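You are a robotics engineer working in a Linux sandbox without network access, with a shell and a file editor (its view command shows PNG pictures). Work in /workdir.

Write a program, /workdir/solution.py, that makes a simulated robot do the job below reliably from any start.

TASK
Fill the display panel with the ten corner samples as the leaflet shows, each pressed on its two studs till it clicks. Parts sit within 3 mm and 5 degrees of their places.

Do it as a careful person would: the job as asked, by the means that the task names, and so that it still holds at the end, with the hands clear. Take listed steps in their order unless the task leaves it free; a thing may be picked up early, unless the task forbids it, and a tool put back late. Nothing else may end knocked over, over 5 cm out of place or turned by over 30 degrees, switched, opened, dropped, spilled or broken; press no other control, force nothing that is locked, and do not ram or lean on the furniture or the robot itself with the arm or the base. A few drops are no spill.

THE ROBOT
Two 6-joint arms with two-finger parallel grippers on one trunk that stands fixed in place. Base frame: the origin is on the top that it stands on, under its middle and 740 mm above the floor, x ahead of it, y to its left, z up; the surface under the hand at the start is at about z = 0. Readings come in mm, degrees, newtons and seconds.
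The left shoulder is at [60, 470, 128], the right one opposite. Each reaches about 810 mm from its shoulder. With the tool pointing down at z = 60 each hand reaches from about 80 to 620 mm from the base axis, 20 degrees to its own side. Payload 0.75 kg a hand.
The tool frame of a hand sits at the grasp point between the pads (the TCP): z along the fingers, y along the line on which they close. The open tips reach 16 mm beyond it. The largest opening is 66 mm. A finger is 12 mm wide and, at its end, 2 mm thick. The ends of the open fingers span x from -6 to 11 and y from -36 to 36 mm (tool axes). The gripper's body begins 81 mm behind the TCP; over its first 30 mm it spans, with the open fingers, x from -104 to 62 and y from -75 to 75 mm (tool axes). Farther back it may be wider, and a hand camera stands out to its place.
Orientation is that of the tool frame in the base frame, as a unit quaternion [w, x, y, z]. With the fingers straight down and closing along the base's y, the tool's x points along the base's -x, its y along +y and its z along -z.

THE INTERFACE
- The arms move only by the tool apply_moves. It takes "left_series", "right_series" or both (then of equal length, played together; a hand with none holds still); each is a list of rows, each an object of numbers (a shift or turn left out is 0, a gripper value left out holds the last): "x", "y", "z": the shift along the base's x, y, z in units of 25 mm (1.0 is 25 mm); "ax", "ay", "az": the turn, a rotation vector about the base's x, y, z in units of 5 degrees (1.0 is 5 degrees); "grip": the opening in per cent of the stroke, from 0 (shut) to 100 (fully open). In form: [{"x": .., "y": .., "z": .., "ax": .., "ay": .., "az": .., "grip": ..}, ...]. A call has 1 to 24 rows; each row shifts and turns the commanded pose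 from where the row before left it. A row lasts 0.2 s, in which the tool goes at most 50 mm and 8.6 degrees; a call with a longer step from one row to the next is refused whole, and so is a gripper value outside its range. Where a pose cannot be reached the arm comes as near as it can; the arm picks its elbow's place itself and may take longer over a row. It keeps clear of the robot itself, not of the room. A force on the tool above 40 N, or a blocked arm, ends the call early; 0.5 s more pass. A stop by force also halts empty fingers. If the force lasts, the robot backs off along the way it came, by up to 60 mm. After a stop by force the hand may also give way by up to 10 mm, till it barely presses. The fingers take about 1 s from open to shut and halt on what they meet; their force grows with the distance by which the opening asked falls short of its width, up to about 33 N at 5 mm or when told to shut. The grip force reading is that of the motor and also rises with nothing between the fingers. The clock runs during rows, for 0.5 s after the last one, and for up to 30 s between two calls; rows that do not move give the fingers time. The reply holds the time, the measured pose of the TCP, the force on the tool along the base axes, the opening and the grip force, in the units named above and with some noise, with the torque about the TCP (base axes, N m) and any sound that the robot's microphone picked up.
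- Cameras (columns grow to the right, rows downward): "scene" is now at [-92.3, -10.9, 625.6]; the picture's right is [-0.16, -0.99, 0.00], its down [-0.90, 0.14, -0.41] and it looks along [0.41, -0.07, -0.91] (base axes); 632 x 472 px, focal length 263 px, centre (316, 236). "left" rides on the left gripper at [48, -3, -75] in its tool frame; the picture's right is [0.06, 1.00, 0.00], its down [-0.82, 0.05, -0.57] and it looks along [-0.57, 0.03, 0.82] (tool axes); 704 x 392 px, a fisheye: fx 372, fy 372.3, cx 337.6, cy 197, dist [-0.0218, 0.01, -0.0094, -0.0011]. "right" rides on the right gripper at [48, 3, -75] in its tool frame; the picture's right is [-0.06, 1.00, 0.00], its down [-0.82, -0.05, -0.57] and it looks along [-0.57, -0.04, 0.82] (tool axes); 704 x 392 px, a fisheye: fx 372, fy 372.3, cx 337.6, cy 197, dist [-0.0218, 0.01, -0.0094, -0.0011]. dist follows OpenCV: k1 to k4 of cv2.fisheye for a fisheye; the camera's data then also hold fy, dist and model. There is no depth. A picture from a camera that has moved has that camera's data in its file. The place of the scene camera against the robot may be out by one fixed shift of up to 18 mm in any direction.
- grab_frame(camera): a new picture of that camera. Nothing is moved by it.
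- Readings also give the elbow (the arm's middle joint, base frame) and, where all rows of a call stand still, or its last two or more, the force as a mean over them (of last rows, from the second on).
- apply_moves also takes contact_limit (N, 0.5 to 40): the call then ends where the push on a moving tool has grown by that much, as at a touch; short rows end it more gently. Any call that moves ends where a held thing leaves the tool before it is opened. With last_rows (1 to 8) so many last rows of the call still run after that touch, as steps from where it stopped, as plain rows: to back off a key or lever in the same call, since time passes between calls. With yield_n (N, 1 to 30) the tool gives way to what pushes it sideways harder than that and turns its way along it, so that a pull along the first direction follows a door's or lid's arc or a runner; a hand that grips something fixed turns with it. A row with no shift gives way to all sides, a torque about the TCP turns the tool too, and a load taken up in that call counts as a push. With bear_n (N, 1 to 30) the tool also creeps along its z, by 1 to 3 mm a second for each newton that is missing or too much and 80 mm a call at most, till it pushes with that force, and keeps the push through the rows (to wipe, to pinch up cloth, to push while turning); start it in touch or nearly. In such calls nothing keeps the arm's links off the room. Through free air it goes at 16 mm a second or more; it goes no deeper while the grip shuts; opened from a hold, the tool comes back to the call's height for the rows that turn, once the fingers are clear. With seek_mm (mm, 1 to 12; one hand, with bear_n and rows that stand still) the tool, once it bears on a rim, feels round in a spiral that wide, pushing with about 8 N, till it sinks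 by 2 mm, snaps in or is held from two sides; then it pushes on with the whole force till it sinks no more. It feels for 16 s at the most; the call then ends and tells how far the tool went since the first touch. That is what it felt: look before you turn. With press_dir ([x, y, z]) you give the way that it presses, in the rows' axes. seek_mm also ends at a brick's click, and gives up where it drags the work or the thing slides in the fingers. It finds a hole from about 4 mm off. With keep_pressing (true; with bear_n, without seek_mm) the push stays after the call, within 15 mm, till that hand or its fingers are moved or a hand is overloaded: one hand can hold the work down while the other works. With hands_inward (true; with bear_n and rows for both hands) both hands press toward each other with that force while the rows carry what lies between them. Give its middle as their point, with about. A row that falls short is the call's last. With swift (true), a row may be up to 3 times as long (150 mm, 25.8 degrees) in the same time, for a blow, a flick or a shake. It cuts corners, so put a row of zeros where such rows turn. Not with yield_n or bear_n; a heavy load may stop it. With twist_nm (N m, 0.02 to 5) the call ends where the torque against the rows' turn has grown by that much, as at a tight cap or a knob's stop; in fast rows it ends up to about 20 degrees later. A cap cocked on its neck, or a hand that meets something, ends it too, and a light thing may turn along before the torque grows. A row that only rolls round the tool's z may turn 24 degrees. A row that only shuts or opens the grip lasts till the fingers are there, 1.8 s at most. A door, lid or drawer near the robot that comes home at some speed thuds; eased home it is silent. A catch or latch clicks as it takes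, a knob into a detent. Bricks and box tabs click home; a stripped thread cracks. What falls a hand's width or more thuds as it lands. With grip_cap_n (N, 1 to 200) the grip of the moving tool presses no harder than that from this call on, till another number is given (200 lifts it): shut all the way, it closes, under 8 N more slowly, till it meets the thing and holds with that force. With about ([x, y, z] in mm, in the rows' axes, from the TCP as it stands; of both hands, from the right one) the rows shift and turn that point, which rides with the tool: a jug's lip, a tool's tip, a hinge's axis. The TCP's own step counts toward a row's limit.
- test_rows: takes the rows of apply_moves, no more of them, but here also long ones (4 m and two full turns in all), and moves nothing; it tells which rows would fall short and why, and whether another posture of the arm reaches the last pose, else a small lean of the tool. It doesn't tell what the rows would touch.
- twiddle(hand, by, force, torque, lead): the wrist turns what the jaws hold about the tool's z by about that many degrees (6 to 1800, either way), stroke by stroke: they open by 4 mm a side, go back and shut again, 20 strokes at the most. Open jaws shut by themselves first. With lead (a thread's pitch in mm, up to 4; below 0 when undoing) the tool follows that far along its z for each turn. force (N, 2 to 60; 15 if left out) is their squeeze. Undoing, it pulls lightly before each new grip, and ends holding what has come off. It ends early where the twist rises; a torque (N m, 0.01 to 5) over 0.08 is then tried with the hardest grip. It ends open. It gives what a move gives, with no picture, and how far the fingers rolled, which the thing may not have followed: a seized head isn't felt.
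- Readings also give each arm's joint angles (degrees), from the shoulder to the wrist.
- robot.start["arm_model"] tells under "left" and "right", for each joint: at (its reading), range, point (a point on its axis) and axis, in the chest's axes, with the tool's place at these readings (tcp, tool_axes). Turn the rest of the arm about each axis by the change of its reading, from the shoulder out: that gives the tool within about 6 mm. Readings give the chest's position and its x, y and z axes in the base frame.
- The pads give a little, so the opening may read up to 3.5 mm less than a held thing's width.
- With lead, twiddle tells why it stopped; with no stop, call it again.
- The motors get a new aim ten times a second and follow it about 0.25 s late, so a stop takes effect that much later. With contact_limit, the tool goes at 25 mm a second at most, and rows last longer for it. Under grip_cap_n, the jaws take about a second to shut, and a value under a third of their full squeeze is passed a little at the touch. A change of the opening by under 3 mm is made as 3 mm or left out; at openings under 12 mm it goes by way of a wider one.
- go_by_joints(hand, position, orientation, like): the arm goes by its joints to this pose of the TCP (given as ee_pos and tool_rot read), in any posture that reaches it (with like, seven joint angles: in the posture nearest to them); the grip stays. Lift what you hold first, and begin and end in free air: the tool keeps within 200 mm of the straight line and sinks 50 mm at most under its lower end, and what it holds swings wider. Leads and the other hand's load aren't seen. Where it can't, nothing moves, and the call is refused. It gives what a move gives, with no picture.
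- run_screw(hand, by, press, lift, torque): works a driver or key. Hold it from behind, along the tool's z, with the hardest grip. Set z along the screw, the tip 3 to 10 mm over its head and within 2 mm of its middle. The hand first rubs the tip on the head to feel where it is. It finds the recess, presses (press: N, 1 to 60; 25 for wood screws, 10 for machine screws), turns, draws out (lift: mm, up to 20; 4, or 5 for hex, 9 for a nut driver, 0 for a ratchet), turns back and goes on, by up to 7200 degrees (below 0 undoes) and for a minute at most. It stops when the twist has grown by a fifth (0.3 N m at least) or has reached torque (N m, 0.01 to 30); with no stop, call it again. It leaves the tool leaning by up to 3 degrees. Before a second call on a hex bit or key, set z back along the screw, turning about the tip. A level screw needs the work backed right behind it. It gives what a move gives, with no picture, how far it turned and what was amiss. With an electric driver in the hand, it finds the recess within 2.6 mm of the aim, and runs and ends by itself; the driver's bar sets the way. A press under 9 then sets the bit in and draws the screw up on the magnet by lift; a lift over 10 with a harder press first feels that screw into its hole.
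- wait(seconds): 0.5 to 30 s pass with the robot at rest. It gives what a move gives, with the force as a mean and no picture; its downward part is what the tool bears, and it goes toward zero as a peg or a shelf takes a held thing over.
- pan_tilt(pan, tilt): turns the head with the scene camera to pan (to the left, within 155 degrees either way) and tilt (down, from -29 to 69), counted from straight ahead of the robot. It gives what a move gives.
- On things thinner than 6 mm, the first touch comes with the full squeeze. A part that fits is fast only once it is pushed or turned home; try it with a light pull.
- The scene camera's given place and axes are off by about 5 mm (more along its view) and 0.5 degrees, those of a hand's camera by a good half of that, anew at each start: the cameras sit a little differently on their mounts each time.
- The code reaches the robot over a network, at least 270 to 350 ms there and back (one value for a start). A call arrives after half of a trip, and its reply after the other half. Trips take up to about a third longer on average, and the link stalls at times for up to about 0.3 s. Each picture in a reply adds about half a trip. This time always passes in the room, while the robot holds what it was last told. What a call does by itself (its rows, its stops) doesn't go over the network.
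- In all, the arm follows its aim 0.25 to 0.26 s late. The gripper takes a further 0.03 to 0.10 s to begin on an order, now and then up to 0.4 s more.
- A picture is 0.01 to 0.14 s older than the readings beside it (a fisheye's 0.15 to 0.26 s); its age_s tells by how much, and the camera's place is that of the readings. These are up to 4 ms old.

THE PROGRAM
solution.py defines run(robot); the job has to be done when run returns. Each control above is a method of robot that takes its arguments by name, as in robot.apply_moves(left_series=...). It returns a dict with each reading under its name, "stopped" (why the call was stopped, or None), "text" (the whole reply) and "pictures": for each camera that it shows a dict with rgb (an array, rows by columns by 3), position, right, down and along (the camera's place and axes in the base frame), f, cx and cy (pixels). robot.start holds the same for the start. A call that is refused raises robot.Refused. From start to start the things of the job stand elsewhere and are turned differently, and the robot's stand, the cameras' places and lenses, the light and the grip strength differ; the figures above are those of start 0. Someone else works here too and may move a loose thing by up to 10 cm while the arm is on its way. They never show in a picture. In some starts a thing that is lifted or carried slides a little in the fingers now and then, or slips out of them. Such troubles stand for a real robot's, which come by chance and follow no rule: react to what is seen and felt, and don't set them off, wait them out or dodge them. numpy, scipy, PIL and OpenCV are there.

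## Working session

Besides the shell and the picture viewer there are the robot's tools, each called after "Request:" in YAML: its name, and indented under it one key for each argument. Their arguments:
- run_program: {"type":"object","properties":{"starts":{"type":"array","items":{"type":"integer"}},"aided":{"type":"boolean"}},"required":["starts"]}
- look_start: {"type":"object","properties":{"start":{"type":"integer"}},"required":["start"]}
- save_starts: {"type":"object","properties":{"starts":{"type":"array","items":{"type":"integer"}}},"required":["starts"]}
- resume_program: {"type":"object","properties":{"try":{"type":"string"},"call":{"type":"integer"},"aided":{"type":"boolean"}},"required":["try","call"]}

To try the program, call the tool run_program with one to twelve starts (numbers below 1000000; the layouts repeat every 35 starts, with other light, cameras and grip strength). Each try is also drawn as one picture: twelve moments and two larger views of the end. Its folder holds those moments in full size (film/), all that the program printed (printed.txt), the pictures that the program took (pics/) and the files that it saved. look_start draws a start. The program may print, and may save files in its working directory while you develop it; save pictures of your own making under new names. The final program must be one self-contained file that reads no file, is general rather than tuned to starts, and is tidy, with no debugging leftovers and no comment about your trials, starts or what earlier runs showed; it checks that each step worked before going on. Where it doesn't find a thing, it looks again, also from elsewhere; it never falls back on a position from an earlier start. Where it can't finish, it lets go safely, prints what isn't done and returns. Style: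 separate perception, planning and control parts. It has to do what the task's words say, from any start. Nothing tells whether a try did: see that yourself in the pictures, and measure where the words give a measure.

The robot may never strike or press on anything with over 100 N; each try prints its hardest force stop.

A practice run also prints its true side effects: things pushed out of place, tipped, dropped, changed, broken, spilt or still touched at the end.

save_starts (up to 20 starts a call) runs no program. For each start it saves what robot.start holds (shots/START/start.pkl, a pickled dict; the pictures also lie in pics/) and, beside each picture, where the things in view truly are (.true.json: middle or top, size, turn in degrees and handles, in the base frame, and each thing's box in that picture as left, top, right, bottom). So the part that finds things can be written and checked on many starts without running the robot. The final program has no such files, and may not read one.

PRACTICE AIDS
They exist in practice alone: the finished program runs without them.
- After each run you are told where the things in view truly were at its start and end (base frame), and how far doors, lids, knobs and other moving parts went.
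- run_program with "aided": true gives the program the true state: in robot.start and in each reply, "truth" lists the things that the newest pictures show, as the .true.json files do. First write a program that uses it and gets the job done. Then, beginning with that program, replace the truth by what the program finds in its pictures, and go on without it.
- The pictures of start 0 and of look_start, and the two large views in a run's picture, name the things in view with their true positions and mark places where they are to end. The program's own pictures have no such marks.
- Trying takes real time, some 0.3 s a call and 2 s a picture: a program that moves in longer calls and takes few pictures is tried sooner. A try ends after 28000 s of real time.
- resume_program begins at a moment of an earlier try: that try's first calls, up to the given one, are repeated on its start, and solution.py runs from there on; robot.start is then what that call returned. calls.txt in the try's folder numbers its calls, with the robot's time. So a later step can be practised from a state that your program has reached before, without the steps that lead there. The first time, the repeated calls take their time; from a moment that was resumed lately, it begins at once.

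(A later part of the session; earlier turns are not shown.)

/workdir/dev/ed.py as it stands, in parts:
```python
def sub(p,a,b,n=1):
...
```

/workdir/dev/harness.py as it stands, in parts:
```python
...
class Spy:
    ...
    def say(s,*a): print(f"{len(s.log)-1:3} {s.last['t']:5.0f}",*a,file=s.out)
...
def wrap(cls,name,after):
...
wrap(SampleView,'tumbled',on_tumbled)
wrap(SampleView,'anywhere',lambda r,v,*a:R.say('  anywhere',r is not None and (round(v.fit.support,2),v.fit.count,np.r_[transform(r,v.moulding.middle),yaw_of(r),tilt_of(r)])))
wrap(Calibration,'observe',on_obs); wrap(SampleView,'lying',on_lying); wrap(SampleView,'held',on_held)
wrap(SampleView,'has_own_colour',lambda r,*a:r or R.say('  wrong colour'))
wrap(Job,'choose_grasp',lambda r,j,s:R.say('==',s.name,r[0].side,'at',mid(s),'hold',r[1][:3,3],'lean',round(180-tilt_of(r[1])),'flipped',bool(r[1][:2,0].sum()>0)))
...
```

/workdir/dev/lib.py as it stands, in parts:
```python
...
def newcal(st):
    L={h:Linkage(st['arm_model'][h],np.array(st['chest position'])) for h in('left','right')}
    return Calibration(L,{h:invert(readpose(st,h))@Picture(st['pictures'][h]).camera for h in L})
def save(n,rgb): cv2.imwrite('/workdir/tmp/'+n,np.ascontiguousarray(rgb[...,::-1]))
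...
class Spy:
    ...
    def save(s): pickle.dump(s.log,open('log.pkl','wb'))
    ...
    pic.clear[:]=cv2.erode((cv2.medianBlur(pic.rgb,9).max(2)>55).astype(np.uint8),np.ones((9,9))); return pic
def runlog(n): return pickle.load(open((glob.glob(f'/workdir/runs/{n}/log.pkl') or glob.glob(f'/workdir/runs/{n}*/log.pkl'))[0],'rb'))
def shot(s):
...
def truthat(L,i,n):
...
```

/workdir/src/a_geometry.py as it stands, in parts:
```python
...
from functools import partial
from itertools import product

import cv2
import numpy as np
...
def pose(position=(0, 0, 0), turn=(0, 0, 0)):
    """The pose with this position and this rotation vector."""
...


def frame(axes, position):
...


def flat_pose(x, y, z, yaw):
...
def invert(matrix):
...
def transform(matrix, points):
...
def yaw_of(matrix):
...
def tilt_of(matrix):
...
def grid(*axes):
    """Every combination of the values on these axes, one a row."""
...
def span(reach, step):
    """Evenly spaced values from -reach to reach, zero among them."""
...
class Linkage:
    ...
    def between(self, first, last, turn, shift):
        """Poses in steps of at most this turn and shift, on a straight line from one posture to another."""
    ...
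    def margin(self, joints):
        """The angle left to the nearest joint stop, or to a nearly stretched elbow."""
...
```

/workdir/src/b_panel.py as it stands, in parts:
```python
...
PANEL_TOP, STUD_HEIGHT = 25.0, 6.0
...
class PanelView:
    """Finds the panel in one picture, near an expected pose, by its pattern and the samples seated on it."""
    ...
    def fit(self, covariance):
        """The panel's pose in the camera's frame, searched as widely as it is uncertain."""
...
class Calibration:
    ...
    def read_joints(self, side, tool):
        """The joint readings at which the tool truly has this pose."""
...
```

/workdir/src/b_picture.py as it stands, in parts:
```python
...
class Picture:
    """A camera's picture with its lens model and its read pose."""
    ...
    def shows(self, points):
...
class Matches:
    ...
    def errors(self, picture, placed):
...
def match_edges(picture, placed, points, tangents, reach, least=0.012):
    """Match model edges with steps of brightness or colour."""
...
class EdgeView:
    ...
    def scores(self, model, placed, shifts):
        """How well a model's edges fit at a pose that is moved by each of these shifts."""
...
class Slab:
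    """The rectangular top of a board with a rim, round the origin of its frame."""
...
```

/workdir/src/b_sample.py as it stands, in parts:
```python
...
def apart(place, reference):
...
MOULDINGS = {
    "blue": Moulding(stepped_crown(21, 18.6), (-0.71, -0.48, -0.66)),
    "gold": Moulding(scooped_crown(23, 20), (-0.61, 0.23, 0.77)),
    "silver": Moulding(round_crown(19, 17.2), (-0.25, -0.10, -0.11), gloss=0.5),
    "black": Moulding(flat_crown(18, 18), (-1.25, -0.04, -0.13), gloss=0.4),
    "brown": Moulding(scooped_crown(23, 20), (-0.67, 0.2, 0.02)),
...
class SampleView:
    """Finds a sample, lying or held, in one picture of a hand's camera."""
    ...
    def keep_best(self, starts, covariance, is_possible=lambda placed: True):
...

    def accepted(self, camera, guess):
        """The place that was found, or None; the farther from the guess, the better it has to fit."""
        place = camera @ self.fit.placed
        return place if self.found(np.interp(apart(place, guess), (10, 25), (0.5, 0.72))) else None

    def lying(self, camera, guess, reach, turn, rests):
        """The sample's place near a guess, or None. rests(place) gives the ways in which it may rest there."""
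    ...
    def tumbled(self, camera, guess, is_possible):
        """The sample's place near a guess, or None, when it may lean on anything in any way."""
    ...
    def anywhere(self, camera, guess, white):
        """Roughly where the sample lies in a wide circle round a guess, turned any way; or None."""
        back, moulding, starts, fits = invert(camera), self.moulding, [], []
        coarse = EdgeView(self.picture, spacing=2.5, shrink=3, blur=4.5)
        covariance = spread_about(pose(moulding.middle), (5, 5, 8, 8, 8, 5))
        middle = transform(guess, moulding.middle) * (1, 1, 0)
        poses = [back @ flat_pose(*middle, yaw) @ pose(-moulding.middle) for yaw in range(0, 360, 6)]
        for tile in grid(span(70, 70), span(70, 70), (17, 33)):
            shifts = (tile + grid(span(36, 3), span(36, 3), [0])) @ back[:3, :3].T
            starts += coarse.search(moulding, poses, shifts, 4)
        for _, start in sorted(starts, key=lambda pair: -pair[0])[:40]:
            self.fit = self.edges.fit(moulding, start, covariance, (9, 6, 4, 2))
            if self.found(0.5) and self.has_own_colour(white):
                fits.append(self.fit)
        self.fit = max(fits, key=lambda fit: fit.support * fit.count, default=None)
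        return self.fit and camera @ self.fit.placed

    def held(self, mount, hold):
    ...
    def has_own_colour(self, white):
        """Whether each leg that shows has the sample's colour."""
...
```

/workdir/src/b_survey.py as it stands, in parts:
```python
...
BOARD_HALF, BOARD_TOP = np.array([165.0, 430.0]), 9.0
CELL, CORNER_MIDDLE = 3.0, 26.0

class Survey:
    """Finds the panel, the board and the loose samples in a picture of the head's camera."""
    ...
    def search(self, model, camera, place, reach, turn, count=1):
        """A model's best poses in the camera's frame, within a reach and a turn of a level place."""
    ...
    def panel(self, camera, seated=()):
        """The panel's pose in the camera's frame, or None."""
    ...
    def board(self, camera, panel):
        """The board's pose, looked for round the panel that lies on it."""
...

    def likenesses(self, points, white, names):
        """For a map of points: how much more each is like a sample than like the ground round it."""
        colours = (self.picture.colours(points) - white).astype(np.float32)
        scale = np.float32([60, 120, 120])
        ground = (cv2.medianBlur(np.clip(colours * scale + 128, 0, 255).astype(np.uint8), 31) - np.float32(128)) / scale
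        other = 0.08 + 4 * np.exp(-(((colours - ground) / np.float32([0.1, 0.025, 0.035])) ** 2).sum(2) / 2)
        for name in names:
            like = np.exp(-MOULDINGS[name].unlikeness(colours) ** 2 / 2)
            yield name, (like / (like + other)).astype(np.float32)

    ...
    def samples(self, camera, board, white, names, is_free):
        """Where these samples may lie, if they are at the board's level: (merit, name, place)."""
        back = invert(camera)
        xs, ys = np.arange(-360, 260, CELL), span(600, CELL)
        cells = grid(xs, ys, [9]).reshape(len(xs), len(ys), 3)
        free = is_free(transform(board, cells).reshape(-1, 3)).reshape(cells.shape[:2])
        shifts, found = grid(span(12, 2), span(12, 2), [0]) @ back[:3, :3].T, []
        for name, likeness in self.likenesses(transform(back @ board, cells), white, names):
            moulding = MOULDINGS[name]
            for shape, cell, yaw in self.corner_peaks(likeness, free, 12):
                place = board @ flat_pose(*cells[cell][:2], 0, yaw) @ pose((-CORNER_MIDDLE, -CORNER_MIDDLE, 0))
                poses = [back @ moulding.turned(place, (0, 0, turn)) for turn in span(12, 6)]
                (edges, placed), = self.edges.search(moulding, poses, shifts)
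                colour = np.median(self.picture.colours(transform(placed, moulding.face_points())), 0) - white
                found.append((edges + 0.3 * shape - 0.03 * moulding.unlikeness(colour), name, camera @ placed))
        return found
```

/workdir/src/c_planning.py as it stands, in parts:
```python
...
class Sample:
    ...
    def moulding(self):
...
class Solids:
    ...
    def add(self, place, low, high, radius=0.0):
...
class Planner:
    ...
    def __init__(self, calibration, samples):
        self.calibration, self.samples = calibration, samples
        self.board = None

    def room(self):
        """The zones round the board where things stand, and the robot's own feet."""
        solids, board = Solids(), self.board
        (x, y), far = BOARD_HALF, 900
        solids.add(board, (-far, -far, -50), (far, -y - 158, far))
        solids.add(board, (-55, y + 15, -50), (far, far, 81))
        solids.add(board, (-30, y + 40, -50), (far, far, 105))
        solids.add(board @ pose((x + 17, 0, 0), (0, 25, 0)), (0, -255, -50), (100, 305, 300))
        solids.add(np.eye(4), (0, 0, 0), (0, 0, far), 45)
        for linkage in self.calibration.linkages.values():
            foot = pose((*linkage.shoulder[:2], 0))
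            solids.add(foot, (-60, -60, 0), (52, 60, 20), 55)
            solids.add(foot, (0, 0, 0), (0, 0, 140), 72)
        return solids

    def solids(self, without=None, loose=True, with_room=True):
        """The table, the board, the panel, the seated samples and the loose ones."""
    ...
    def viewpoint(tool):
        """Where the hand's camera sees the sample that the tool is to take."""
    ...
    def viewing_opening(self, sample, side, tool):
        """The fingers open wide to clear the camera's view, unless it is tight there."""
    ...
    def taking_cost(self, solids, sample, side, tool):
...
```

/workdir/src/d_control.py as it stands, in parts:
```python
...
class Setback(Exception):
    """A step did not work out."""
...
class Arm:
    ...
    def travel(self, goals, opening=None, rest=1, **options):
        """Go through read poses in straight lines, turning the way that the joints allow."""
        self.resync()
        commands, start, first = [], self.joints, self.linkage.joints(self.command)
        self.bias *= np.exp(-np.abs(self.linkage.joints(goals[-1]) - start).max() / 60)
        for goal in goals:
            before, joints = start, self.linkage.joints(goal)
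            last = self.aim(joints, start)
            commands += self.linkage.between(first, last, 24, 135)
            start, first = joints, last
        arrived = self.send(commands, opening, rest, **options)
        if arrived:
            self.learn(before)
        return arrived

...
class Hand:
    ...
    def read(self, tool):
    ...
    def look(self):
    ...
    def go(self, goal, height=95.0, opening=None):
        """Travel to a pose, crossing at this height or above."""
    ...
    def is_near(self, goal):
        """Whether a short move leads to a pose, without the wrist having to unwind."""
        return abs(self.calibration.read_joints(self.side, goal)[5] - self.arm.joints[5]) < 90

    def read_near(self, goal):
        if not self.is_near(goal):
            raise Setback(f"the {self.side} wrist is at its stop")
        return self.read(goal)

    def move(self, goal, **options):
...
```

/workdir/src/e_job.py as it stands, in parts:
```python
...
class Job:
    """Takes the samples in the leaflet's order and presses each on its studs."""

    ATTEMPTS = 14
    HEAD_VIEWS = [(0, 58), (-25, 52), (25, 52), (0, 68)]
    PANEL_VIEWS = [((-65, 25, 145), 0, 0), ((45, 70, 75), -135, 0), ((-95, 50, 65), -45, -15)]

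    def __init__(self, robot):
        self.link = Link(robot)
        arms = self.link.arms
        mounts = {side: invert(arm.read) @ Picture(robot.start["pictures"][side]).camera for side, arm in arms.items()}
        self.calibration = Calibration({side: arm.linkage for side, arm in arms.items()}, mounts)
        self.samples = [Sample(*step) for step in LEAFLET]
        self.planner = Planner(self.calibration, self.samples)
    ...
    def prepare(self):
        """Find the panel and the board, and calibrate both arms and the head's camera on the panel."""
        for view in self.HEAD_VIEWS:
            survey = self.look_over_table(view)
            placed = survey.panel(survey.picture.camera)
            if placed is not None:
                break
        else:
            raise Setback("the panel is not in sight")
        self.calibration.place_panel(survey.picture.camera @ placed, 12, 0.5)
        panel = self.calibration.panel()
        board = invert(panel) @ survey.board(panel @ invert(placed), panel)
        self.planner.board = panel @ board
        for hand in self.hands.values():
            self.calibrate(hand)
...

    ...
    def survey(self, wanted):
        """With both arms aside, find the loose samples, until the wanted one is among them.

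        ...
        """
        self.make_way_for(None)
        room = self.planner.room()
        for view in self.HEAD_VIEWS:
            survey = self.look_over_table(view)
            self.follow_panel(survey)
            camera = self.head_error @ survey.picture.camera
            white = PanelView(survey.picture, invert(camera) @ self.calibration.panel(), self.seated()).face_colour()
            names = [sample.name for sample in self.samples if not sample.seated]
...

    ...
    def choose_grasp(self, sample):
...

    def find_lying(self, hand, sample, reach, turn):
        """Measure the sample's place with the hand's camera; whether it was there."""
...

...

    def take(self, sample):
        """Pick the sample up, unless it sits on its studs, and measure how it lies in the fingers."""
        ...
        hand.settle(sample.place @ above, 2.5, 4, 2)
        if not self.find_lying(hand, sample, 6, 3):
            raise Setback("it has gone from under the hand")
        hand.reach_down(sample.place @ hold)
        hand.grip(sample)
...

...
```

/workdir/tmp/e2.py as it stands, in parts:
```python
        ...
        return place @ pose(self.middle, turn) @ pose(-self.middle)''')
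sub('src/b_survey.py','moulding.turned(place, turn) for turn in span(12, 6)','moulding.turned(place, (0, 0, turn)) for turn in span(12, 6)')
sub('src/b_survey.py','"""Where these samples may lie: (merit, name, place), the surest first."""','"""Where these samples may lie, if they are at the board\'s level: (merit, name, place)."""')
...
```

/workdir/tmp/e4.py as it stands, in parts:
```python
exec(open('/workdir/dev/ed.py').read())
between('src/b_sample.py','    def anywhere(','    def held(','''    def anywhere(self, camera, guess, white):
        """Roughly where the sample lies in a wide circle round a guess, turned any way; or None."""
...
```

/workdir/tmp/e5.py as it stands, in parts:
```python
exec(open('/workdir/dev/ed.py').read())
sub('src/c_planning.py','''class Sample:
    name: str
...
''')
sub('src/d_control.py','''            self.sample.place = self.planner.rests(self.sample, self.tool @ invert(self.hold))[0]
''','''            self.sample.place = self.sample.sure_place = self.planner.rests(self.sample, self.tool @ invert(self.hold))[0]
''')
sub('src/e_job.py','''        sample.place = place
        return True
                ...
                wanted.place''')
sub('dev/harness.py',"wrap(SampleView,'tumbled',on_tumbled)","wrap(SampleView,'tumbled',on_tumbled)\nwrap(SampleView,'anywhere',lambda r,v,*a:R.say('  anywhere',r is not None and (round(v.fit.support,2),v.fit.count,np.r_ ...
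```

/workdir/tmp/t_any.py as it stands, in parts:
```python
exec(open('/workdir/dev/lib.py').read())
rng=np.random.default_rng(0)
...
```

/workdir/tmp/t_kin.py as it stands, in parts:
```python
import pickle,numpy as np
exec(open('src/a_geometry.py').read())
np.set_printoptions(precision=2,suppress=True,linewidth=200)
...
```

View /workdir/tmp/a.png

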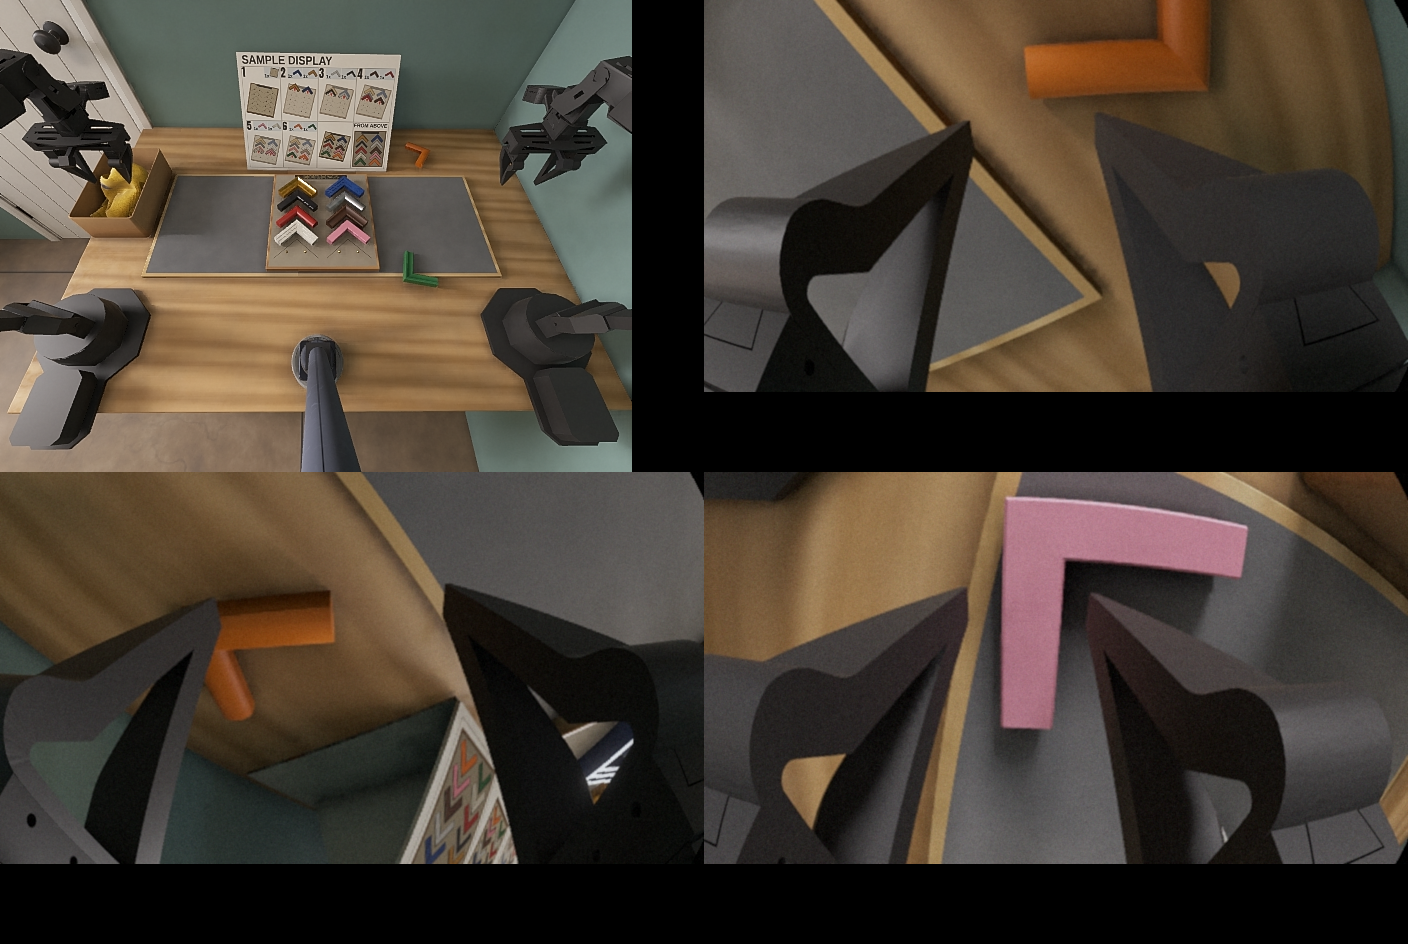

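```bash
cd /workdir && cat > tmp/t_sup.py <<'E'
exec(open('/workdir/dev/lib.py').read())
rows=[]
class Leg:
    def __init__(s,m,k): s.m,s.k=m,k
    def edges(s,eye,sp):
        p,t,w=s.m.edges(eye,sp); o=(p[:,0]>p[:,1])==s.k; return p[o],t[o],w[o]
for d in sorted(glob.glob('runs/02[6789]_start*'))[int(sys.argv[1])::2]:
    L=pickle.load(open(d+'/log.pkl','rb'))
    for i,(n,k,r) in enumerate(L):
        if k.get('kind')!='lying': continue
        side=list(r['pictures'])[0]; t=truthat(L,i,k['name']); cam=k['camera']; m=MOULDINGS[k['name']]
        p=Picture(r['pictures'][side]); p.clear=k['clear'].astype(np.float32); q=cam@k['placed']
        v=SampleView(p,m); v.keep_best([k['placed']],lambda _:np.eye(6)*.01); f=v.fit
        e=transform(q,(24.2,24.2,9))-t['centre']; ey=(yaw_of(q)-t['yaw']-225+180)%360-180
        ok=np.abs(e).max()<18 and abs(ey)<10; seat=abs(t['yaw']+90)<4 and t['tilt']<2 and 33<t['centre'][2]<37
        z=np.zeros((1,3)); sc=v.edges.scores(m,f.placed,z)[0]; legs=[v.edges.scores(Leg(m,a),f.placed,z)[0] for a in (0,1)]
        pts,tan,w=m.edges(invert(f.placed)[:3,3],2.5); seen=p.shows(transform(f.placed,pts)); M=match_edges(p,f.placed,pts[seen],tan[seen],2)
        st=M.weights*(np.abs(M.errors(p,f.placed))<1.2); out=w[seen]>.7; lg=pts[seen][:,0]>pts[seen][:,1]
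        strong=[st[out&(lg==a)].mean() if (out&(lg==a)).sum()>10 else np.nan for a in (0,1)]
        try: col=v.has_own_colour(k['snap']['hands'][side][2])
        except Exception: col=None
        rows.append(dict(run=d[5:],i=i,name=k['name'],ok=ok,seat=seat,sup=f.support,n=f.count,sc=sc,leg=min(legs),strong=np.nanmin(strong+[1]),all=st[out].mean(),col=col,tilt=t['tilt'],z=cam[2,3]))
pickle.dump(rows,open(f'tmp/sup{sys.argv[1]}.pkl','wb'))
E
export OMP_NUM_THREADS=1; (timeout 570 python tmp/t_sup.py 0 2>/dev/null & timeout 570 python tmp/t_sup.py 1 2>/dev/null; wait); cat > tmp/t_sup2.py <<'E'
import pickle,numpy as np
np.set_printoptions(precision=2,suppress=True,linewidth=200)
R=sum([pickle.load(open(f'/workdir/tmp/sup{k}.pkl','rb')) for k in (0,1)],[]); R=[r for r in R if r['run'] not in('026_start31','026_start32','026_start34','027_start15','027_start31') and r['tilt']<90]
ok=[r for r in R if r['ok'] and not r['seat']]; bad=[r for r in R if not r['ok'] and r['col'] and r['sup']>.5 and r['n']>45]
print(len(ok),len(bad))
for k in('sup','sc','leg','strong','all'):
    print(k,np.percentile([r[k] for r in ok],[0,.5,1,2,5,10,50]),np.percentile([r[k] for r in bad],[50,75,90,95,100]))
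for r in sorted(ok,key=lambda r:r['strong'])[:12]+sorted(bad,key=lambda r:-r['strong'])[:12]: print(r['ok'],r['run'],r['i'],r['name'],np.array([r[k] for k in('sup','n','sc','leg','strong','all','tilt')]))
E
python tmp/t_sup2.py; python -c "
import json
j=json.load(open('/workdir/shots/0/pics/000_scene.true.json'))
print([t for v in j.values() if isinstance(v,list) for t in v if isinstance(t,dict) and t['name'] in('leaflet','shirt tray')])"
```

```text
772 44
sup [0.56 0.66 0.69 0.73 0.78 0.83 0.94] [0.66 0.72 0.73 0.78 0.83]
sc [0.18 0.22 0.24 0.26 0.28 0.32 0.41] [0.22 0.24 0.27 0.28 0.29]
leg [0.12 0.16 0.18 0.21 0.23 0.26 0.37] [0.07 0.19 0.24 0.25 0.28]
strong [0.35 0.45 0.51 0.54 0.62 0.67 0.8 ] [0.37 0.45 0.52 0.54 0.7 ]
all [0.46 0.56 0.59 0.64 0.69 0.73 0.84] [0.51 0.54 0.61 0.62 0.64]
True 029_start1 146 silver [  0.76 112.     0.36   0.35   0.35   0.64   3.  ]
True 027_start8 103 silver [ 0.66 87.    0.27  0.18  0.41  0.5  27.  ]
True 029_start7 27 blue [  0.78 215.     0.37   0.32   0.41   0.58   0.  ]
True 028_start3 318 white [  0.56 151.     0.23   0.21   0.44   0.46  13.  ]
True 029_start11 27 blue [  0.86 294.     0.39   0.38   0.45   0.67   0.  ]
True 029_start5 194 brown [  0.81 198.     0.4    0.38   0.46   0.62   0.  ]
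True 026_start29 125 black [  0.87 182.     0.22   0.16   0.5    0.62   0.  ]
True 029_start4 153 black [  0.78 139.     0.18   0.12   0.51   0.59   0.  ]
True 026_start25 168 black [  0.78 163.     0.27   0.22   0.52   0.6    0.  ]
True 029_start5 164 black [  0.69 103.     0.3    0.26   0.52   0.56   0.  ]
True 029_start34 132 black [  0.9  188.     0.26   0.18   0.52   0.67   0.  ]
True 026_start27 122 black [  0.68 122.     0.2    0.14   0.53   0.57   0.  ]
False 028_start34 97 silver [ 0.72 58.    0.29  0.01  0.7   0.63  0.  ]
False 027_start3 126 silver [ 0.73 59.    0.27  0.24  0.55  0.62 25.  ]
False 027_start8 111 silver [  0.73 109.     0.22   0.22   0.54   0.6   27.  ]
False 028_start34 167 silver [ 0.72 83.    0.21  0.18  0.53  0.56  0.  ]
False 028_start34 149 silver [ 0.71 80.    0.29  0.28  0.52  0.58  0.  ]
False 028_start34 144 silver [ 0.67 79.    0.22  0.2   0.52  0.54  0.  ]
False 028_start34 162 silver [ 0.6  67.    0.25  0.25  0.5   0.53  0.  ]
False 028_start34 136 silver [ 0.65 77.    0.21  0.17  0.49  0.53  0.  ]
False 028_start34 155 silver [ 0.6  56.    0.28  0.27  0.48  0.52  0.  ]
False 028_start34 153 silver [ 0.62 57.    0.27  0.26  0.48  0.55  0.  ]
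False 029_start4 501 orange [  0.82 116.     0.21   0.06   0.46   0.62   0.  ]
False 029_start4 475 orange [ 0.69 70.    0.21  0.12  0.44  0.54  0.  ]
[{'name': 'leaflet', 'centre': [649.0, -1.0, 133.0], 'size': [420.0, 193.0, 265.0], 'yaw': -90.0, 'tilt': 0, 'foot_top_z': [0.0, 265.0], 'box': [171, 0, 346, 144]}, {'name': 'shirt tray', 'centre': [422.0, 505.0, 45.0], 'size': [150.0, 240.0, 90.0], 'yaw': -90.0, 'tilt': 0, 'foot_top_z': [0.0, 90.0], 'box': [36, 134, 137, 234]}]
```

```bash
cd /workdir && sed -i 's/all=st\[out\].mean(),/all=st[out].mean(),ev=(st[out]-.45).sum(),ev5=(st[out]-.5).sum(),no=out.sum(),seen=seen.mean(),/' tmp/t_sup.py && export OMP_NUM_THREADS=1; (timeout 570 python tmp/t_sup.py 0 2>/dev/null & timeout 570 python tmp/t_sup.py 1 2>/dev/null; wait); sed -i "s/for k in('sup','sc','leg','strong','all')/for k in('ev','ev5','no','seen','all')/; s/r\['strong'\]/r['ev']/g; s/('sup','n','sc','leg','strong','all','tilt')/('sup','n','ev','no','seen','all','tilt','z')/" tmp/t_sup2.py; python tmp/t_sup2.py
```

```text
772 44
ev [ 3.31 15.64 20.93 26.06 32.72 36.03 57.03] [ 7.47 11.67 15.49 19.48 24.02]
ev5 [-8.59  9.22 13.43 19.25 26.5  30.63 49.68] [ 1.55  4.93 10.23 12.93 16.92]
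no [ 68.    72.71  80.13  85.42 103.55 109.1  150.  ] [124.5  141.   146.5  151.85 159.  ]
seen [0.38 0.45 0.5  0.53 0.58 0.65 1.  ] [0.84 0.95 1.   1.   1.  ]
all [0.46 0.56 0.59 0.64 0.69 0.73 0.84] [0.51 0.54 0.61 0.62 0.64]
True 028_start3 318 white [  0.56 151.     3.31 238.     0.94   0.46  13.   129.85]
True 027_start8 103 silver [  0.66  87.     7.25 132.     0.87   0.5   27.   155.35]
True 026_start33 226 pink [  0.58  74.    14.15 128.     1.     0.56   0.   128.22]
True 028_start31 180 black [  0.74  71.    14.46  73.     0.41   0.65   0.   117.65]
True 029_start5 164 black [  0.69 103.    15.84 150.     1.     0.56   0.   136.23]
True 026_start27 122 black [  0.68 122.    18.22 150.     1.     0.57   0.   125.42]
True 029_start6 27 blue [  0.84 157.    18.63  91.     0.49   0.65   0.   129.65]
True 026_start29 122 black [  0.73 152.    20.87 150.     1.     0.59   0.   156.39]
True 029_start4 153 black [  0.78 139.    20.95 150.     1.     0.59   0.   124.89]
True 028_start3 320 white [  0.64 183.    22.17 256.     1.     0.54  13.   148.41]
True 029_start7 27 blue [  0.78 215.    22.66 174.     0.89   0.58   0.   126.8 ]
True 026_start25 168 black [  0.78 163.    22.83 150.     1.     0.6    0.   154.96]
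False 029_start4 501 orange [  0.82 116.    24.02 142.     0.92   0.62   0.   167.24]
False 029_start4 517 orange [  0.83  91.    21.   109.     0.55   0.64   0.   125.36]
False 027_start8 111 silver [  0.73 109.    19.64 134.     0.9    0.6   27.   190.12]
False 029_start4 415 orange [  0.79  90.    18.54 114.     0.6    0.61   0.   140.71]
False 029_start4 461 orange [  0.72  83.    15.84 116.     0.61   0.59   0.   138.4 ]
False 029_start4 389 orange [  0.7   85.    14.67 121.     0.61   0.57   0.   141.08]
False 028_start34 97 silver [  0.72  58.    14.31  80.     0.56   0.63   0.   165.66]
False 028_start34 149 silver [  0.71  80.    14.24 113.     0.61   0.58   0.   173.13]
False 027_start3 126 silver [  0.73  59.    14.04  81.     0.49   0.62  25.   152.4 ]
False 028_start34 167 silver [  0.72  83.    12.25 116.     0.83   0.56   0.   190.57]
False 029_start4 487 orange [  0.7   97.    12.05 138.     1.     0.54   0.   126.94]
False 029_start4 377 orange [  0.64  92.    11.54 143.     1.     0.53   0.   140.28]
```

```bash
cd /workdir && cat > tmp/e6.py <<'E'
exec(open('/workdir/dev/ed.py').read())
# perception
sub('src/b_sample.py','''    def accepted(self, camera, guess):''','''    def evidence(self):
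        """How much the fitted outline stands out from the edges that any picture has by chance."""
        picture, placed = self.picture, self.fit.placed
        points, tangents, weights = self.moulding.edges(invert(placed)[:3, 3], 2.5)
        outline = (weights == 1) & picture.shows(transform(placed, points))
        matches = match_edges(picture, placed, points[outline], tangents[outline], 2)
        return (matches.weights * (np.abs(matches.errors(picture, placed)) < 1.2) - 0.45).sum()

    def accepted(self, camera, guess):''')
sub('src/b_sample.py','''                fits.append(self.fit)
        self.fit = max(fits, key=lambda fit: fit.support * fit.count, default=None)
        return self.fit and camera @ self.fit.placed
''','''                found.append((self.evidence(), camera @ self.fit.placed))
        return max(found, key=itemgetter(0))[1] if found else None
''')
sub('src/b_sample.py','back, moulding, starts, fits = invert','back, moulding, starts, found = invert')
sub('src/a_geometry.py','from itertools import product\n','from itertools import product\nfrom operator import itemgetter\n')
sub('src/b_survey.py','np.arange(-360, 260, CELL)','np.arange(-390, 390, CELL)')
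sub('src/b_survey.py','''    def likenesses(''','''    def leaflet(self, camera, board):
        """How far the leaflet, which leans back behind the board, reaches along it: from and to."""
        card = Slab(LEAFLET_HALF, 2)
        leaning = board @ pose((BOARD_HALF[0] + 25, 0, -BOARD_TOP), (0, LEAFLET_LEAN - 90, 0)) @ pose((LEAFLET_HALF[0], 0, 0))
        shifts = grid(span(30, 3), span(150, 3), [0]) @ (invert(camera) @ board)[:3, :3].T
        poses = [invert(camera) @ frame(flat_pose(0, 0, 0, yaw)[:3, :3] @ leaning[:3, :3], leaning[:3, 3]) for yaw in span(4, 1)]
        (score, placed), = self.edges.search(card, poses, shifts)
        return score,(invert(board) @ camera @ placed)[:3, 3]

    def likenesses(''')
sub('src/b_survey.py','CELL, CORNER_MIDDLE =','LEAFLET_HALF, LEAFLET_LEAN = np.array([146.0, 210.0]), 25.0\nCELL, CORNER_MIDDLE =')
# control
sub('src/d_control.py','''        """Whether a short move leads to a pose, without the wrist having to unwind."""
        return abs(self.calibration.read_joints(self.side, goal)[5] - self.arm.joints[5]) < 90
''','''        """Whether a short move leads to a pose, short of the joints' stops and without the wrist unwinding."""
        joints = self.calibration.read_joints(self.side, goal)
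        return abs(joints[5] - self.arm.joints[5]) < 90 and self.arm.linkage.margin(joints) > 0
''')
sub('src/d_control.py','''f"the {self.side} wrist is at its stop"''','''f"the {self.side} arm is at the end of its reach"''')
sub('src/d_control.py','''            before, joints = start, self.linkage.joints(goal)
''','''            before, joints = start, np.clip(self.linkage.joints(goal), *(self.linkage.limits + (1.5, -1.5)).T)
''')
# job
between('src/e_job.py','    def find_lying(','    def take(','''    def measure(self, hand, picture, sample, guess, reach, turn):
        """The evidence for a sample near a guess, in a picture of the hand's camera, and its place there."""
        view, camera = SampleView(picture, sample.moulding), self.calibration.camera(hand.side, picture)
        place = view.lying(camera, guess, reach, turn, partial(self.planner.rests, sample))
        if sample.setbacks and reach > 10 and not view.found(0.9):
            place = view.tumbled(camera, guess, partial(self.planner.is_above_ground, sample))
        if place is None or not view.has_own_colour(hand.white):
            return -np.inf, None
        return view.evidence(), place

    def find_lying(self, hand, sample):
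        """Measure a sample's place from its viewpoint; if it doesn't show plainly there, look round from farther up."""
        evidence, place = self.measure(hand, hand.look(), sample, sample.place, 20, 18)
        if evidence < self.PLAIN:
            sample.false_places.append(sample.place)
            hand.move(hand.tool @ pose((12, 0, -30)))
            picture = hand.look()
            found = [(evidence, place), self.measure(hand, picture, sample, sample.place, 32, 30)]
            camera = self.calibration.camera(hand.side, picture)
            rough = SampleView(picture, sample.moulding).anywhere(camera, sample.place, hand.white)
            if rough is not None:
                found.append(self.measure(hand, picture, sample, rough, 20, 18))
            evidence, place = max(found, key=itemgetter(0))
        if evidence < self.FAINT - 2 * sample.setbacks:
            raise Setback("it isn't where it was seen")
        sample.place = place
        if evidence >= self.PLAIN:
            sample.sure_place = place

    def approach(self, sample):
        """Bring a hand over the sample, with a grasp that suits the sample's measured place."""
        for _ in range(3):
            hand, hold = self.choose_grasp(sample)
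            guess = sample.place
            hand.go(self.planner.viewpoint(guess @ hold), opening=self.planner.viewing_opening(sample, hand.side, guess @ hold))
            self.find_lying(hand, sample)
            cost = self.planner.taking_cost(self.planner.solids(sample), sample, hand.side, sample.place @ hold)
            if np.isfinite(cost) and apart(sample.place, guess) < 35 and hand.is_near(sample.place @ hold):
                return hand, hold
        sample.false_places.append(sample.place)
        raise Setback("no grasp suits it")

''')
sub('src/e_job.py','''        if not self.find_lying(hand, sample, 6, 3):
            raise Setback("it has gone from under the hand")
''','''        _, place = self.measure(hand, hand.look(), sample, sample.place, 6, 3)
        if place is None:
            raise Setback("it has gone from under the hand")
        sample.place = place
''')
sub('src/e_job.py','''    ATTEMPTS = 14
''','''    ATTEMPTS = 14
    PLAIN, FAINT = 25, 14
''')
sub('dev/harness.py',"wrap(SampleView,'has_own_colour',lambda r,*a:r or R.say('  wrong colour'))","wrap(Job,'measure',lambda r,j,h,p,s,g,reach,t:(r[0]<25 and reach>10) and R.say('  evidence',s.name,round(r[0],1)))")
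sub('dev/harness.py',"r is not None and (round(v.fit.support,2),v.fit.count,np.r_[transform(r,v.moulding.middle),yaw_of(r),tilt_of(r)])","r is not None and np.r_[transform(r,v.moulding.middle),yaw_of(r),tilt_of(r)]")
E
python tmp/e6.py; cat > tmp/t_leaf.py <<'E'
exec(open('/workdir/dev/lib.py').read())
for d in sorted(glob.glob('runs/02[69]_start*')):
    L=pickle.load(open(d+'/log.pkl','rb')); i=next(i for i,(n,k,r) in enumerate(L) if n=='grab_frame'); s=Survey(Picture(L[i][2]['pictures']['scene']))
    placed=s.panel(s.picture.camera); q=s.picture.camera@placed; panel=flat_pose(*q[:2,3],PANEL_TOP,yaw_of(q)); cam=panel@invert(placed); board=s.board(cam,panel)
    t0=time.time(); sc,p=s.leaflet(cam,board); t=truthat(L,i,'leaflet'); b=truthat(L,i,'display')
    print(d[5:],round(sc,2),p.round(),np.array(t['centre'])-b['centre'],t['yaw'],round(time.time()-t0,1))
E
OMP_NUM_THREADS=1 timeout 500 python tmp/t_leaf.py
```

```text
026_start0 0.34 [228. 123. 123.] [292.  14. 113.] -90.0 0.1
026_start17 0.33 [282. -15. 123.] [290.  -8. 113.] -90.0 0.1
026_start25 0.37 [252.  18. 123.] [285.  15. 113.] -88.0 0.1
026_start26 0.34 [273.  -0. 123.] [279.   6. 113.] -90.0 0.1
026_start27 0.32 [282.  15. 123.] [289.  36. 113.] -90.0 0.1
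026_start28 0.35 [279. -45. 123.] [282. -40. 113.] -90.0 0.1
026_start29 0.3 [228. -39. 123.] [289.   7. 113.] -91.0 0.1
026_start30 0.36 [270.   6. 123.] [290.  14. 113.] -90.0 0.1
026_start31 0.33 [279. -45. 123.] [284. -38. 113.] -91.0 0.1
026_start32 0.33 [234. -21. 123.] [285. -29. 113.] -91.0 0.1
026_start33 0.34 [276. -42. 123.] [280. -37. 113.] -91.0 0.1
026_start34 0.4 [255.  36. 123.] [277.  42. 113.] -90.0 0.1
029_start1 0.34 [282.  12. 123.] [288.  18. 113.] -88.0 0.1
029_start10 0.31 [270. -27. 123.] [288.  -6. 113.] -90.0 0.1
029_start11 0.38 [255.  93. 123.] [289.  93. 113.] -91.0 0.1
029_start12 0.41 [279.   9. 123.] [285.  11. 113.] -90.0 0.1
029_start15 0.35 [255.  15. 123.] [290.  14. 113.] -90.0 0.1
029_start2 0.34 [222.  21. 123.] [290.  14. 113.] -90.0 0.1
029_start34 0.41 [258.  36. 123.] [277.  42. 113.] -90.0 0.1
029_start4 0.34 [240.  12. 123.] [282.  11. 113.] -91.0 0.1
029_start5 0.38 [261.  -9. 123.] [286.  -7. 113.] -91.0 0.1
029_start6 0.34 [282.  30. 123.] [288.  28. 113.] -89.0 0.1
029_start7 0.38 [282.   9. 123.] [290.  14. 113.] -90.0 0.1
029_start9 0.33 [243.  54. 123.] [284.  55. 113.] -90.0 0.1
```

```bash
cd /workdir && cat > tmp/t_leaf2.py <<'E'
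exec(open('/workdir/dev/lib.py').read())
L=runlog('029_start4'); p=Picture(L[357][2]['pictures']['scene']); cam=L[357][1]['snap']['head_error']@p.camera
for (u,v),z in (((236,53),265),((401,55),265),((246,168),0),((393,171),0),((246,168),15),((393,171),15)):
    d=cam[:3,:3]@np.r_[(np.array([u,v])-p.centre)/p.focal,1]; print(cam[:3,3]+d*(z-cam[2,3])/d[2])
print(L[357][1]['snap']['board'][:3,3],truthat(L,357,'leaflet'))
save('a.png',cv2.resize(p.rgb[40:190,215:425],None,fx=4,fy=4,interpolation=cv2.INTER_CUBIC))
E
python tmp/t_leaf2.py
```

```text
[685.08 201.35 265.  ]
[ 680.43 -216.83  265.  ]
[549.91 211.76   0.  ]
[ 538.02 -238.04    0.  ]
[534.87 207.04  15.  ]
[ 523.25 -232.27   15.  ]
[352.46 -14.78   9.  ] {'name': 'leaflet', 'centre': [639.0, -4.0, 133.0], 'size': [420.0, 193.0, 265.0], 'yaw': -91.0, 'tilt': 0, 'foot_top_z': [0.0, 265.0]}
```

View /workdir/tmp/a.png

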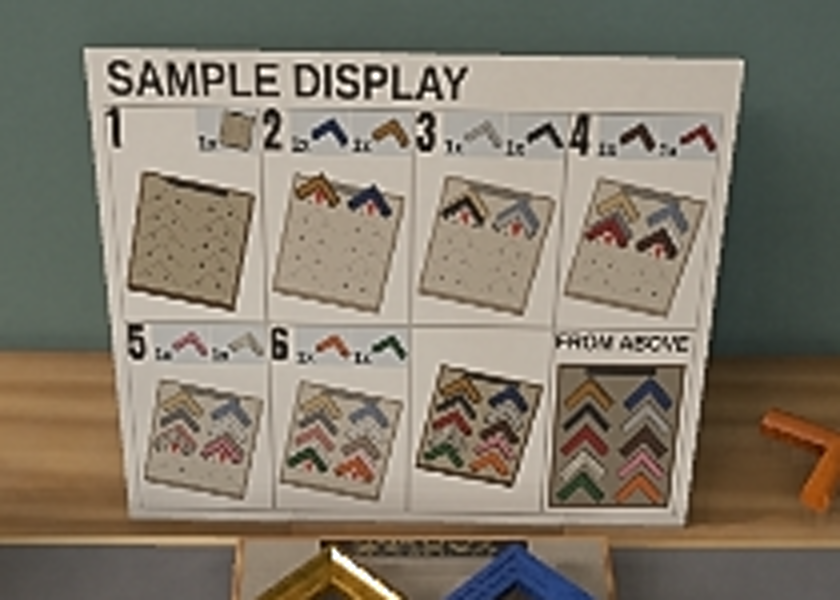

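```bash
cd /workdir && sed -i 's/np.array(\[146.0, 210.0\]), 25.0/np.array([148.5, 210.0]), 27.0/; s/Slab(LEAFLET_HALF, 2)/Slab(LEAFLET_HALF, 0)/' src/b_survey.py && OMP_NUM_THREADS=1 timeout 500 python tmp/t_leaf.py
```

```text
026_start0 0.38 [275.  15. 123.] [292.  14. 113.] -90.0 0.1
026_start17 0.38 [278. -15. 123.] [290.  -8. 113.] -90.0 0.1
026_start25 0.42 [263.  18. 123.] [285.  15. 113.] -88.0 0.1
026_start26 0.39 [260.  -3. 123.] [279.   6. 113.] -90.0 0.1
026_start27 0.37 [272.  12. 123.] [289.  36. 113.] -90.0 0.1
026_start28 0.39 [269. -48. 123.] [282. -40. 113.] -90.0 0.1
026_start29 0.36 [275. -81. 123.] [289.   7. 113.] -91.0 0.1
026_start30 0.42 [272.   9. 123.] [290.  14. 113.] -90.0 0.1
026_start31 0.37 [266. -42. 123.] [284. -38. 113.] -91.0 0.1
026_start32 0.39 [266. -15. 123.] [285. -29. 113.] -91.0 0.1
026_start33 0.41 [263. -39. 123.] [280. -37. 113.] -91.0 0.1
026_start34 0.46 [260.  36. 123.] [277.  42. 113.] -90.0 0.1
029_start1 0.39 [272.  12. 123.] [288.  18. 113.] -88.0 0.1
029_start10 0.38 [269. -27. 123.] [288.  -6. 113.] -90.0 0.1
029_start11 0.44 [269.  93. 123.] [289.  93. 113.] -91.0 0.1
029_start12 0.45 [269.   9. 123.] [285.  11. 113.] -90.0 0.1
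029_start15 0.4 [269.  12. 123.] [290.  14. 113.] -90.0 0.1
029_start2 0.39 [269.  27. 123.] [290.  14. 113.] -90.0 0.1
029_start34 0.48 [260.  36. 123.] [277.  42. 113.] -90.0 0.1
029_start4 0.4 [260.   9. 123.] [282.  11. 113.] -91.0 0.1
029_start5 0.44 [266.  -9. 123.] [286.  -7. 113.] -91.0 0.1
029_start6 0.37 [269.  24. 123.] [288.  28. 113.] -89.0 0.1
029_start7 0.42 [278.  12. 123.] [290.  14. 113.] -90.0 0.1
029_start9 0.38 [263.  54. 123.] [284.  55. 113.] -90.0 0.1
```

```bash
cd /workdir && cat > tmp/t_leaf.py <<'E'
exec(open('/workdir/dev/lib.py').read())
for d in sorted(glob.glob('runs/02[69]_start*')):
    L=pickle.load(open(d+'/log.pkl','rb')); I=[i for i,(n,k,r) in enumerate(L) if k.get('kind')=='survey']; out=[]
    for i in I[:6]:
        k=L[i][1]; s=Survey(Picture(L[i][2]['pictures']['scene'])); cam=k['head_error']@s.picture.camera
        sc,p=s.leaflet(cam,k['board']); t=truthat(L,i,'leaflet'); b=truthat(L,i,'sample job'); e=p-np.array(t['centre'])+b['centre']
        out.append((round(float(sc),2),*e[:2].round().astype(int).tolist()))
    print(d[5:],out)
E
OMP_NUM_THREADS=1 timeout 500 python tmp/t_leaf.py
```

```text
026_start0 [(0.51, -20, 1)]
026_start17 [(0.52, -15, -1)]
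026_start25 [(0.51, -22, 0), (0.51, -22, 0), (0.51, -22, 0)]
026_start26 [(0.52, -19, 0)]
026_start27 [(0.52, -17, 0), (0.52, -20, 0)]
026_start28 [(0.5, -22, 1)]
026_start29 [(0.52, -14, -1)]
026_start30 [(0.55, -21, 1)]
026_start31 [(0.5, -21, -1), (0.49, -24, -1), (0.49, -18, -4), (0.49, -21, -1), (0.49, -18, -4), (0.5, -18, -4)]
026_start32 [(0.52, -16, -1), (0.52, -16, -1), (0.52, -16, -1), (0.51, -25, -1), (0.5, -25, -1), (0.51, -19, -1)]
026_start33 [(0.53, -20, 1)]
026_start34 [(0.51, -20, 0), (0.51, -20, 0), (0.51, -20, 0), (0.51, -20, 0), (0.51, -20, 0), (0.54, -23, -3)]
029_start1 [(0.51, -19, -3), (0.51, -19, -3), (0.51, -19, -3), (0.51, -19, -3), (0.51, -19, -3)]
029_start10 [(0.54, -16, 0), (0.54, -16, 0), (0.54, -16, 0), (0.54, -16, 0), (0.54, -16, 0), (0.54, -16, 0)]
029_start11 [(0.51, -17, 0), (0.51, -17, 0), (0.51, -17, 0), (0.51, -20, 0)]
029_start12 [(0.53, -19, -2), (0.53, -16, 1), (0.53, -16, 1), (0.53, -19, -2), (0.53, -19, -2), (0.53, -19, 1)]
029_start15 [(0.5, -18, -2), (0.51, -18, -2), (0.5, -18, -2), (0.51, -18, -2), (0.5, -18, -2), (0.5, -18, -2)]
029_start2 [(0.52, -21, -2), (0.52, -21, -2), (0.52, -21, -2), (0.52, -21, -2), (0.52, -21, -2), (0.52, -21, -2)]
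029_start34 [(0.53, -17, 0), (0.53, -20, 0), (0.53, -20, 0), (0.53, -20, 0), (0.53, -20, 0), (0.53, -20, 0)]
029_start4 [(0.52, -19, -2), (0.52, -19, -2), (0.52, -19, -2), (0.52, -19, -2), (0.52, -19, -2), (0.52, -19, -2)]
029_start5 [(0.52, -17, -2), (0.52, -17, -2), (0.52, -17, -2), (0.52, -17, -2), (0.52, -17, -2), (0.52, -17, -2)]
029_start6 [(0.52, -19, -1), (0.52, -19, -1), (0.52, -19, -1), (0.52, -19, -1), (0.52, -19, -1), (0.52, -19, -1)]
029_start7 [(0.52, -21, -2), (0.52, -21, -2), (0.52, -21, -2), (0.51, -21, -2), (0.52, -21, -2), (0.52, -21, -2)]
029_start9 [(0.53, -18, -1), (0.53, -18, -1), (0.53, -18, -1), (0.53, -18, -1), (0.53, -18, -1), (0.53, -18, -1)]
```

```bash
cd /workdir && cat > tmp/e7.py <<'E'
exec(open('/workdir/dev/ed.py').read())
between('src/b_survey.py','    def leaflet(','    def likenesses(','''    def leaflet(self, camera, board):
        """Where along the board the leaflet, which leans back behind it, has its middle; or None."""
        back = invert(camera) @ board
        leaning = pose(turn=(0, LEAFLET_LEAN - 90, 0)) @ pose((LEAFLET_HALF[0], 0, 0))
        poses = [back @ flat_pose(BOARD_HALF[0] + 35, 0, -BOARD_TOP, yaw) @ leaning for yaw in span(4, 1)]
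        shifts = grid(span(30, 3), span(150, 3), [0]) @ back[:3, :3].T
        (score, placed), = self.edges.search(Slab(LEAFLET_HALF, 0), poses, shifts)
        return (invert(back) @ placed)[1, 3] if score > 0.44 else None

''')
sub('src/c_planning.py','''        self.board = None

''','''        self.board = self.leaflet = None

''')
sub('src/c_planning.py','''        solids.add(board @ pose((x + 17, 0, 0), (0, 25, 0)), (0, -255, -50), (100, 305, 300))
''','''        middle, half = (0, LEAFLET_HALF[1] + 100) if self.leaflet is None else (self.leaflet, LEAFLET_HALF[1] + 12)
        solids.add(board @ pose((x + 17, middle, 0), (0, LEAFLET_LEAN - 2, 0)), (0, -half, -50), (200, half, 300))
''')
sub('src/e_job.py','''        room = self.planner.room()
        for view''','''        for view''')
sub('src/e_job.py','''            white = PanelView(survey''','''            if self.planner.leaflet is None:
                self.planner.leaflet = survey.leaflet(camera, self.planner.board)
            room = self.planner.room()
            white = PanelView(survey''')
E
python tmp/e7.py; cat tmp/t_sv.py tmp/t_as.py tmp/mksv.py | head -70
```

```text
exec(open('/workdir/dev/lib.py').read())
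D=pickle.load(open('tmp/sv.pkl','rb'))
def sightings(L):
    c,S,P=restore(L,1); s=L[1][1]['snap']; v=Survey(Picture(L[1][2]['pictures']['scene'])); cam=s['head_error']@v.picture.camera
    seated=[(x.moulding,x.seat) for x in S.values() if x.seated]; room=P.room()
    white=PanelView(v.picture,invert(cam)@c.panel(),seated).face_colour()
    return v.samples(cam,P.board,white,[n for n,x in S.items() if not x.seated],lambda q:room.distances(q)>5),cam
out={}
for key,(L,T) in list(D.items())[int(sys.argv[1])::2]: out[key]=sightings(L)
pickle.dump(out,open(f'tmp/sight{sys.argv[1]}.pkl','wb'))
exec(open('/workdir/dev/lib.py').read())
D=pickle.load(open('tmp/sv.pkl','rb')); G={**pickle.load(open('tmp/sight0.pkl','rb')),**pickle.load(open('tmp/sight1.pkl','rb'))}; E=[]
for key,(L,T) in D.items():
    if key not in G: continue
    S,cam=G[key]; c,X,P=restore(L,1); P.assign(S,cam[:3,3]); tp=next((t for t in L[1][2]['truth'] if t['name'].startswith('display')),None)
    fix=flat_pose(*tp['centre'][:2],25,tp['yaw']+90)@invert(c.panel()) if tp else np.eye(4)
    for n,s in X.items():
        if s.seated or n not in T or T[n]['centre'][2]>60: continue
        if s.place is None: print(key,n,'none',T[n]['centre']); continue
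        e=transform(fix@s.place,(24.2,24.2,9))-T[n]['centre']; y=(yaw_of(fix@s.place)-T[n]['yaw']-45)%360-180; E.append(np.hypot(*e[:2]))
        if E[-1]>16 or abs(y)>15 or T[n]['centre'][2]>21: print(key,n,e.round(),round(y),T[n]['centre'],T[n]['tilt'])
print(len(E),np.percentile(E,[50,90,99]))
# collect distinct head surveys with their state and truth
exec(open('/workdir/dev/lib.py').read())
out=pickle.load(open('tmp/sv.pkl','rb')) if os.path.exists('tmp/sv.pkl') else {}
for pat in sys.argv[1:]:
  for d in sorted(glob.glob(f'runs/{pat}_start*')):
    if d[5:] in('026_start31','026_start32','026_start34'): continue
    try: L=pickle.load(open(d+'/log.pkl','rb'))
    except Exception: continue
    seen=set()
    for i,(n,k,r) in enumerate(L):
        if n=='grab_frame' and 'scene' in r['pictures'] and i>10 and 'snap' in k and 'truth' in r:
            T={t['name'].split()[0]:t for t in r['truth'] if 'corner' in t['name']}
            key=(tuple(np.round(np.array([t['centre'] for t in T.values()]).ravel()/6)),tuple(np.round(r['pictures']['scene']['along'],1)))
            if key in seen: continue
            seen.add(key); out[f'{d[5:]}:{i}']=([('start',{},{a:b for a,b in L[0][2].items()}),(n,k,r)],T)
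pickle.dump(out,open('tmp/sv.pkl','wb')); print(len(out))
```

```bash
cd /workdir && export OMP_NUM_THREADS=1; python tmp/mksv.py 028 029; sed -i 's/room=P.room()/P.leaflet=v.leaflet(cam,P.board); room=P.room()/' tmp/t_sv.py; (timeout 560 python tmp/t_sv.py 0 & timeout 560 python tmp/t_sv.py 1; wait); ls -la tmp/sight*.pkl
```

```text
182
-rw-r--r-- 1 agent agent 789748 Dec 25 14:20 tmp/sight0.pkl
-rw-r--r-- 1 agent agent 780045 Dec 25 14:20 tmp/sight1.pkl
```

```bash
cd /workdir && export OMP_NUM_THREADS=1; sed -i 's/ or T\[n\]\[.centre.\]\[2\]>21: print/: print/; s/E\[-1\]>16 or abs(y)>15/E[-1]>25 or abs(y)>20/' tmp/t_as.py; timeout 560 python tmp/t_as.py | tail -50
```

```text
026_start25:70 silver [-225.  196.    5.] -11 [442.0, -385.0, 18.0] 0
027_start15:84 black [ 133. -760.   -9.] 38 [464.0, 160.0, 18.0] 0
027_start3:76 black [  70. -818.   -9.] -109 [464.0, 210.0, 18.0] 0
027_start3:119 silver [331. -37. -19.] 145 [404.0, -252.0, 28.0] 25
027_start34:94 silver [180.  69.  -9.] -69 [386.0, -235.0, 18.0] 0
028_start31:82 black [  91. -769.   -9.] 24 [466.0, 174.0, 18.0] 0
028_start34:94 silver [-0. -7.  0.] -119 [388.0, -234.0, 18.0] 0
028_start8:91 orange [ 27. -13.  -0.] 94 [463.0, -240.0, 18.0] 0
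029_start1:83 black [-22.  15.   0.] 95 [464.0, 210.0, 18.0] 0
029_start34:87 silver [ 5. -7.  0.] -119 [390.0, -233.0, 18.0] 0
029_start5:101 black [16. 17.  0.] 32 [464.0, 210.0, 18.0] 0
029_start6:102 gold [13.  8. -2.] -178 [416.0, 125.0, 30.0] 167
029_start6:176 gold [12. 11. -3.] -178 [416.0, 125.0, 30.0] 167
029_start6:178 gold [16.  5. -2.] -178 [416.0, 125.0, 30.0] 167
029_start6:180 gold [14.  9. -3.] -178 [416.0, 125.0, 30.0] 167
029_start7:90 black [  4. -59.   0.] -142 [464.0, 210.0, 18.0] 0
1288 [ 2.59  6.1  20.01]
```

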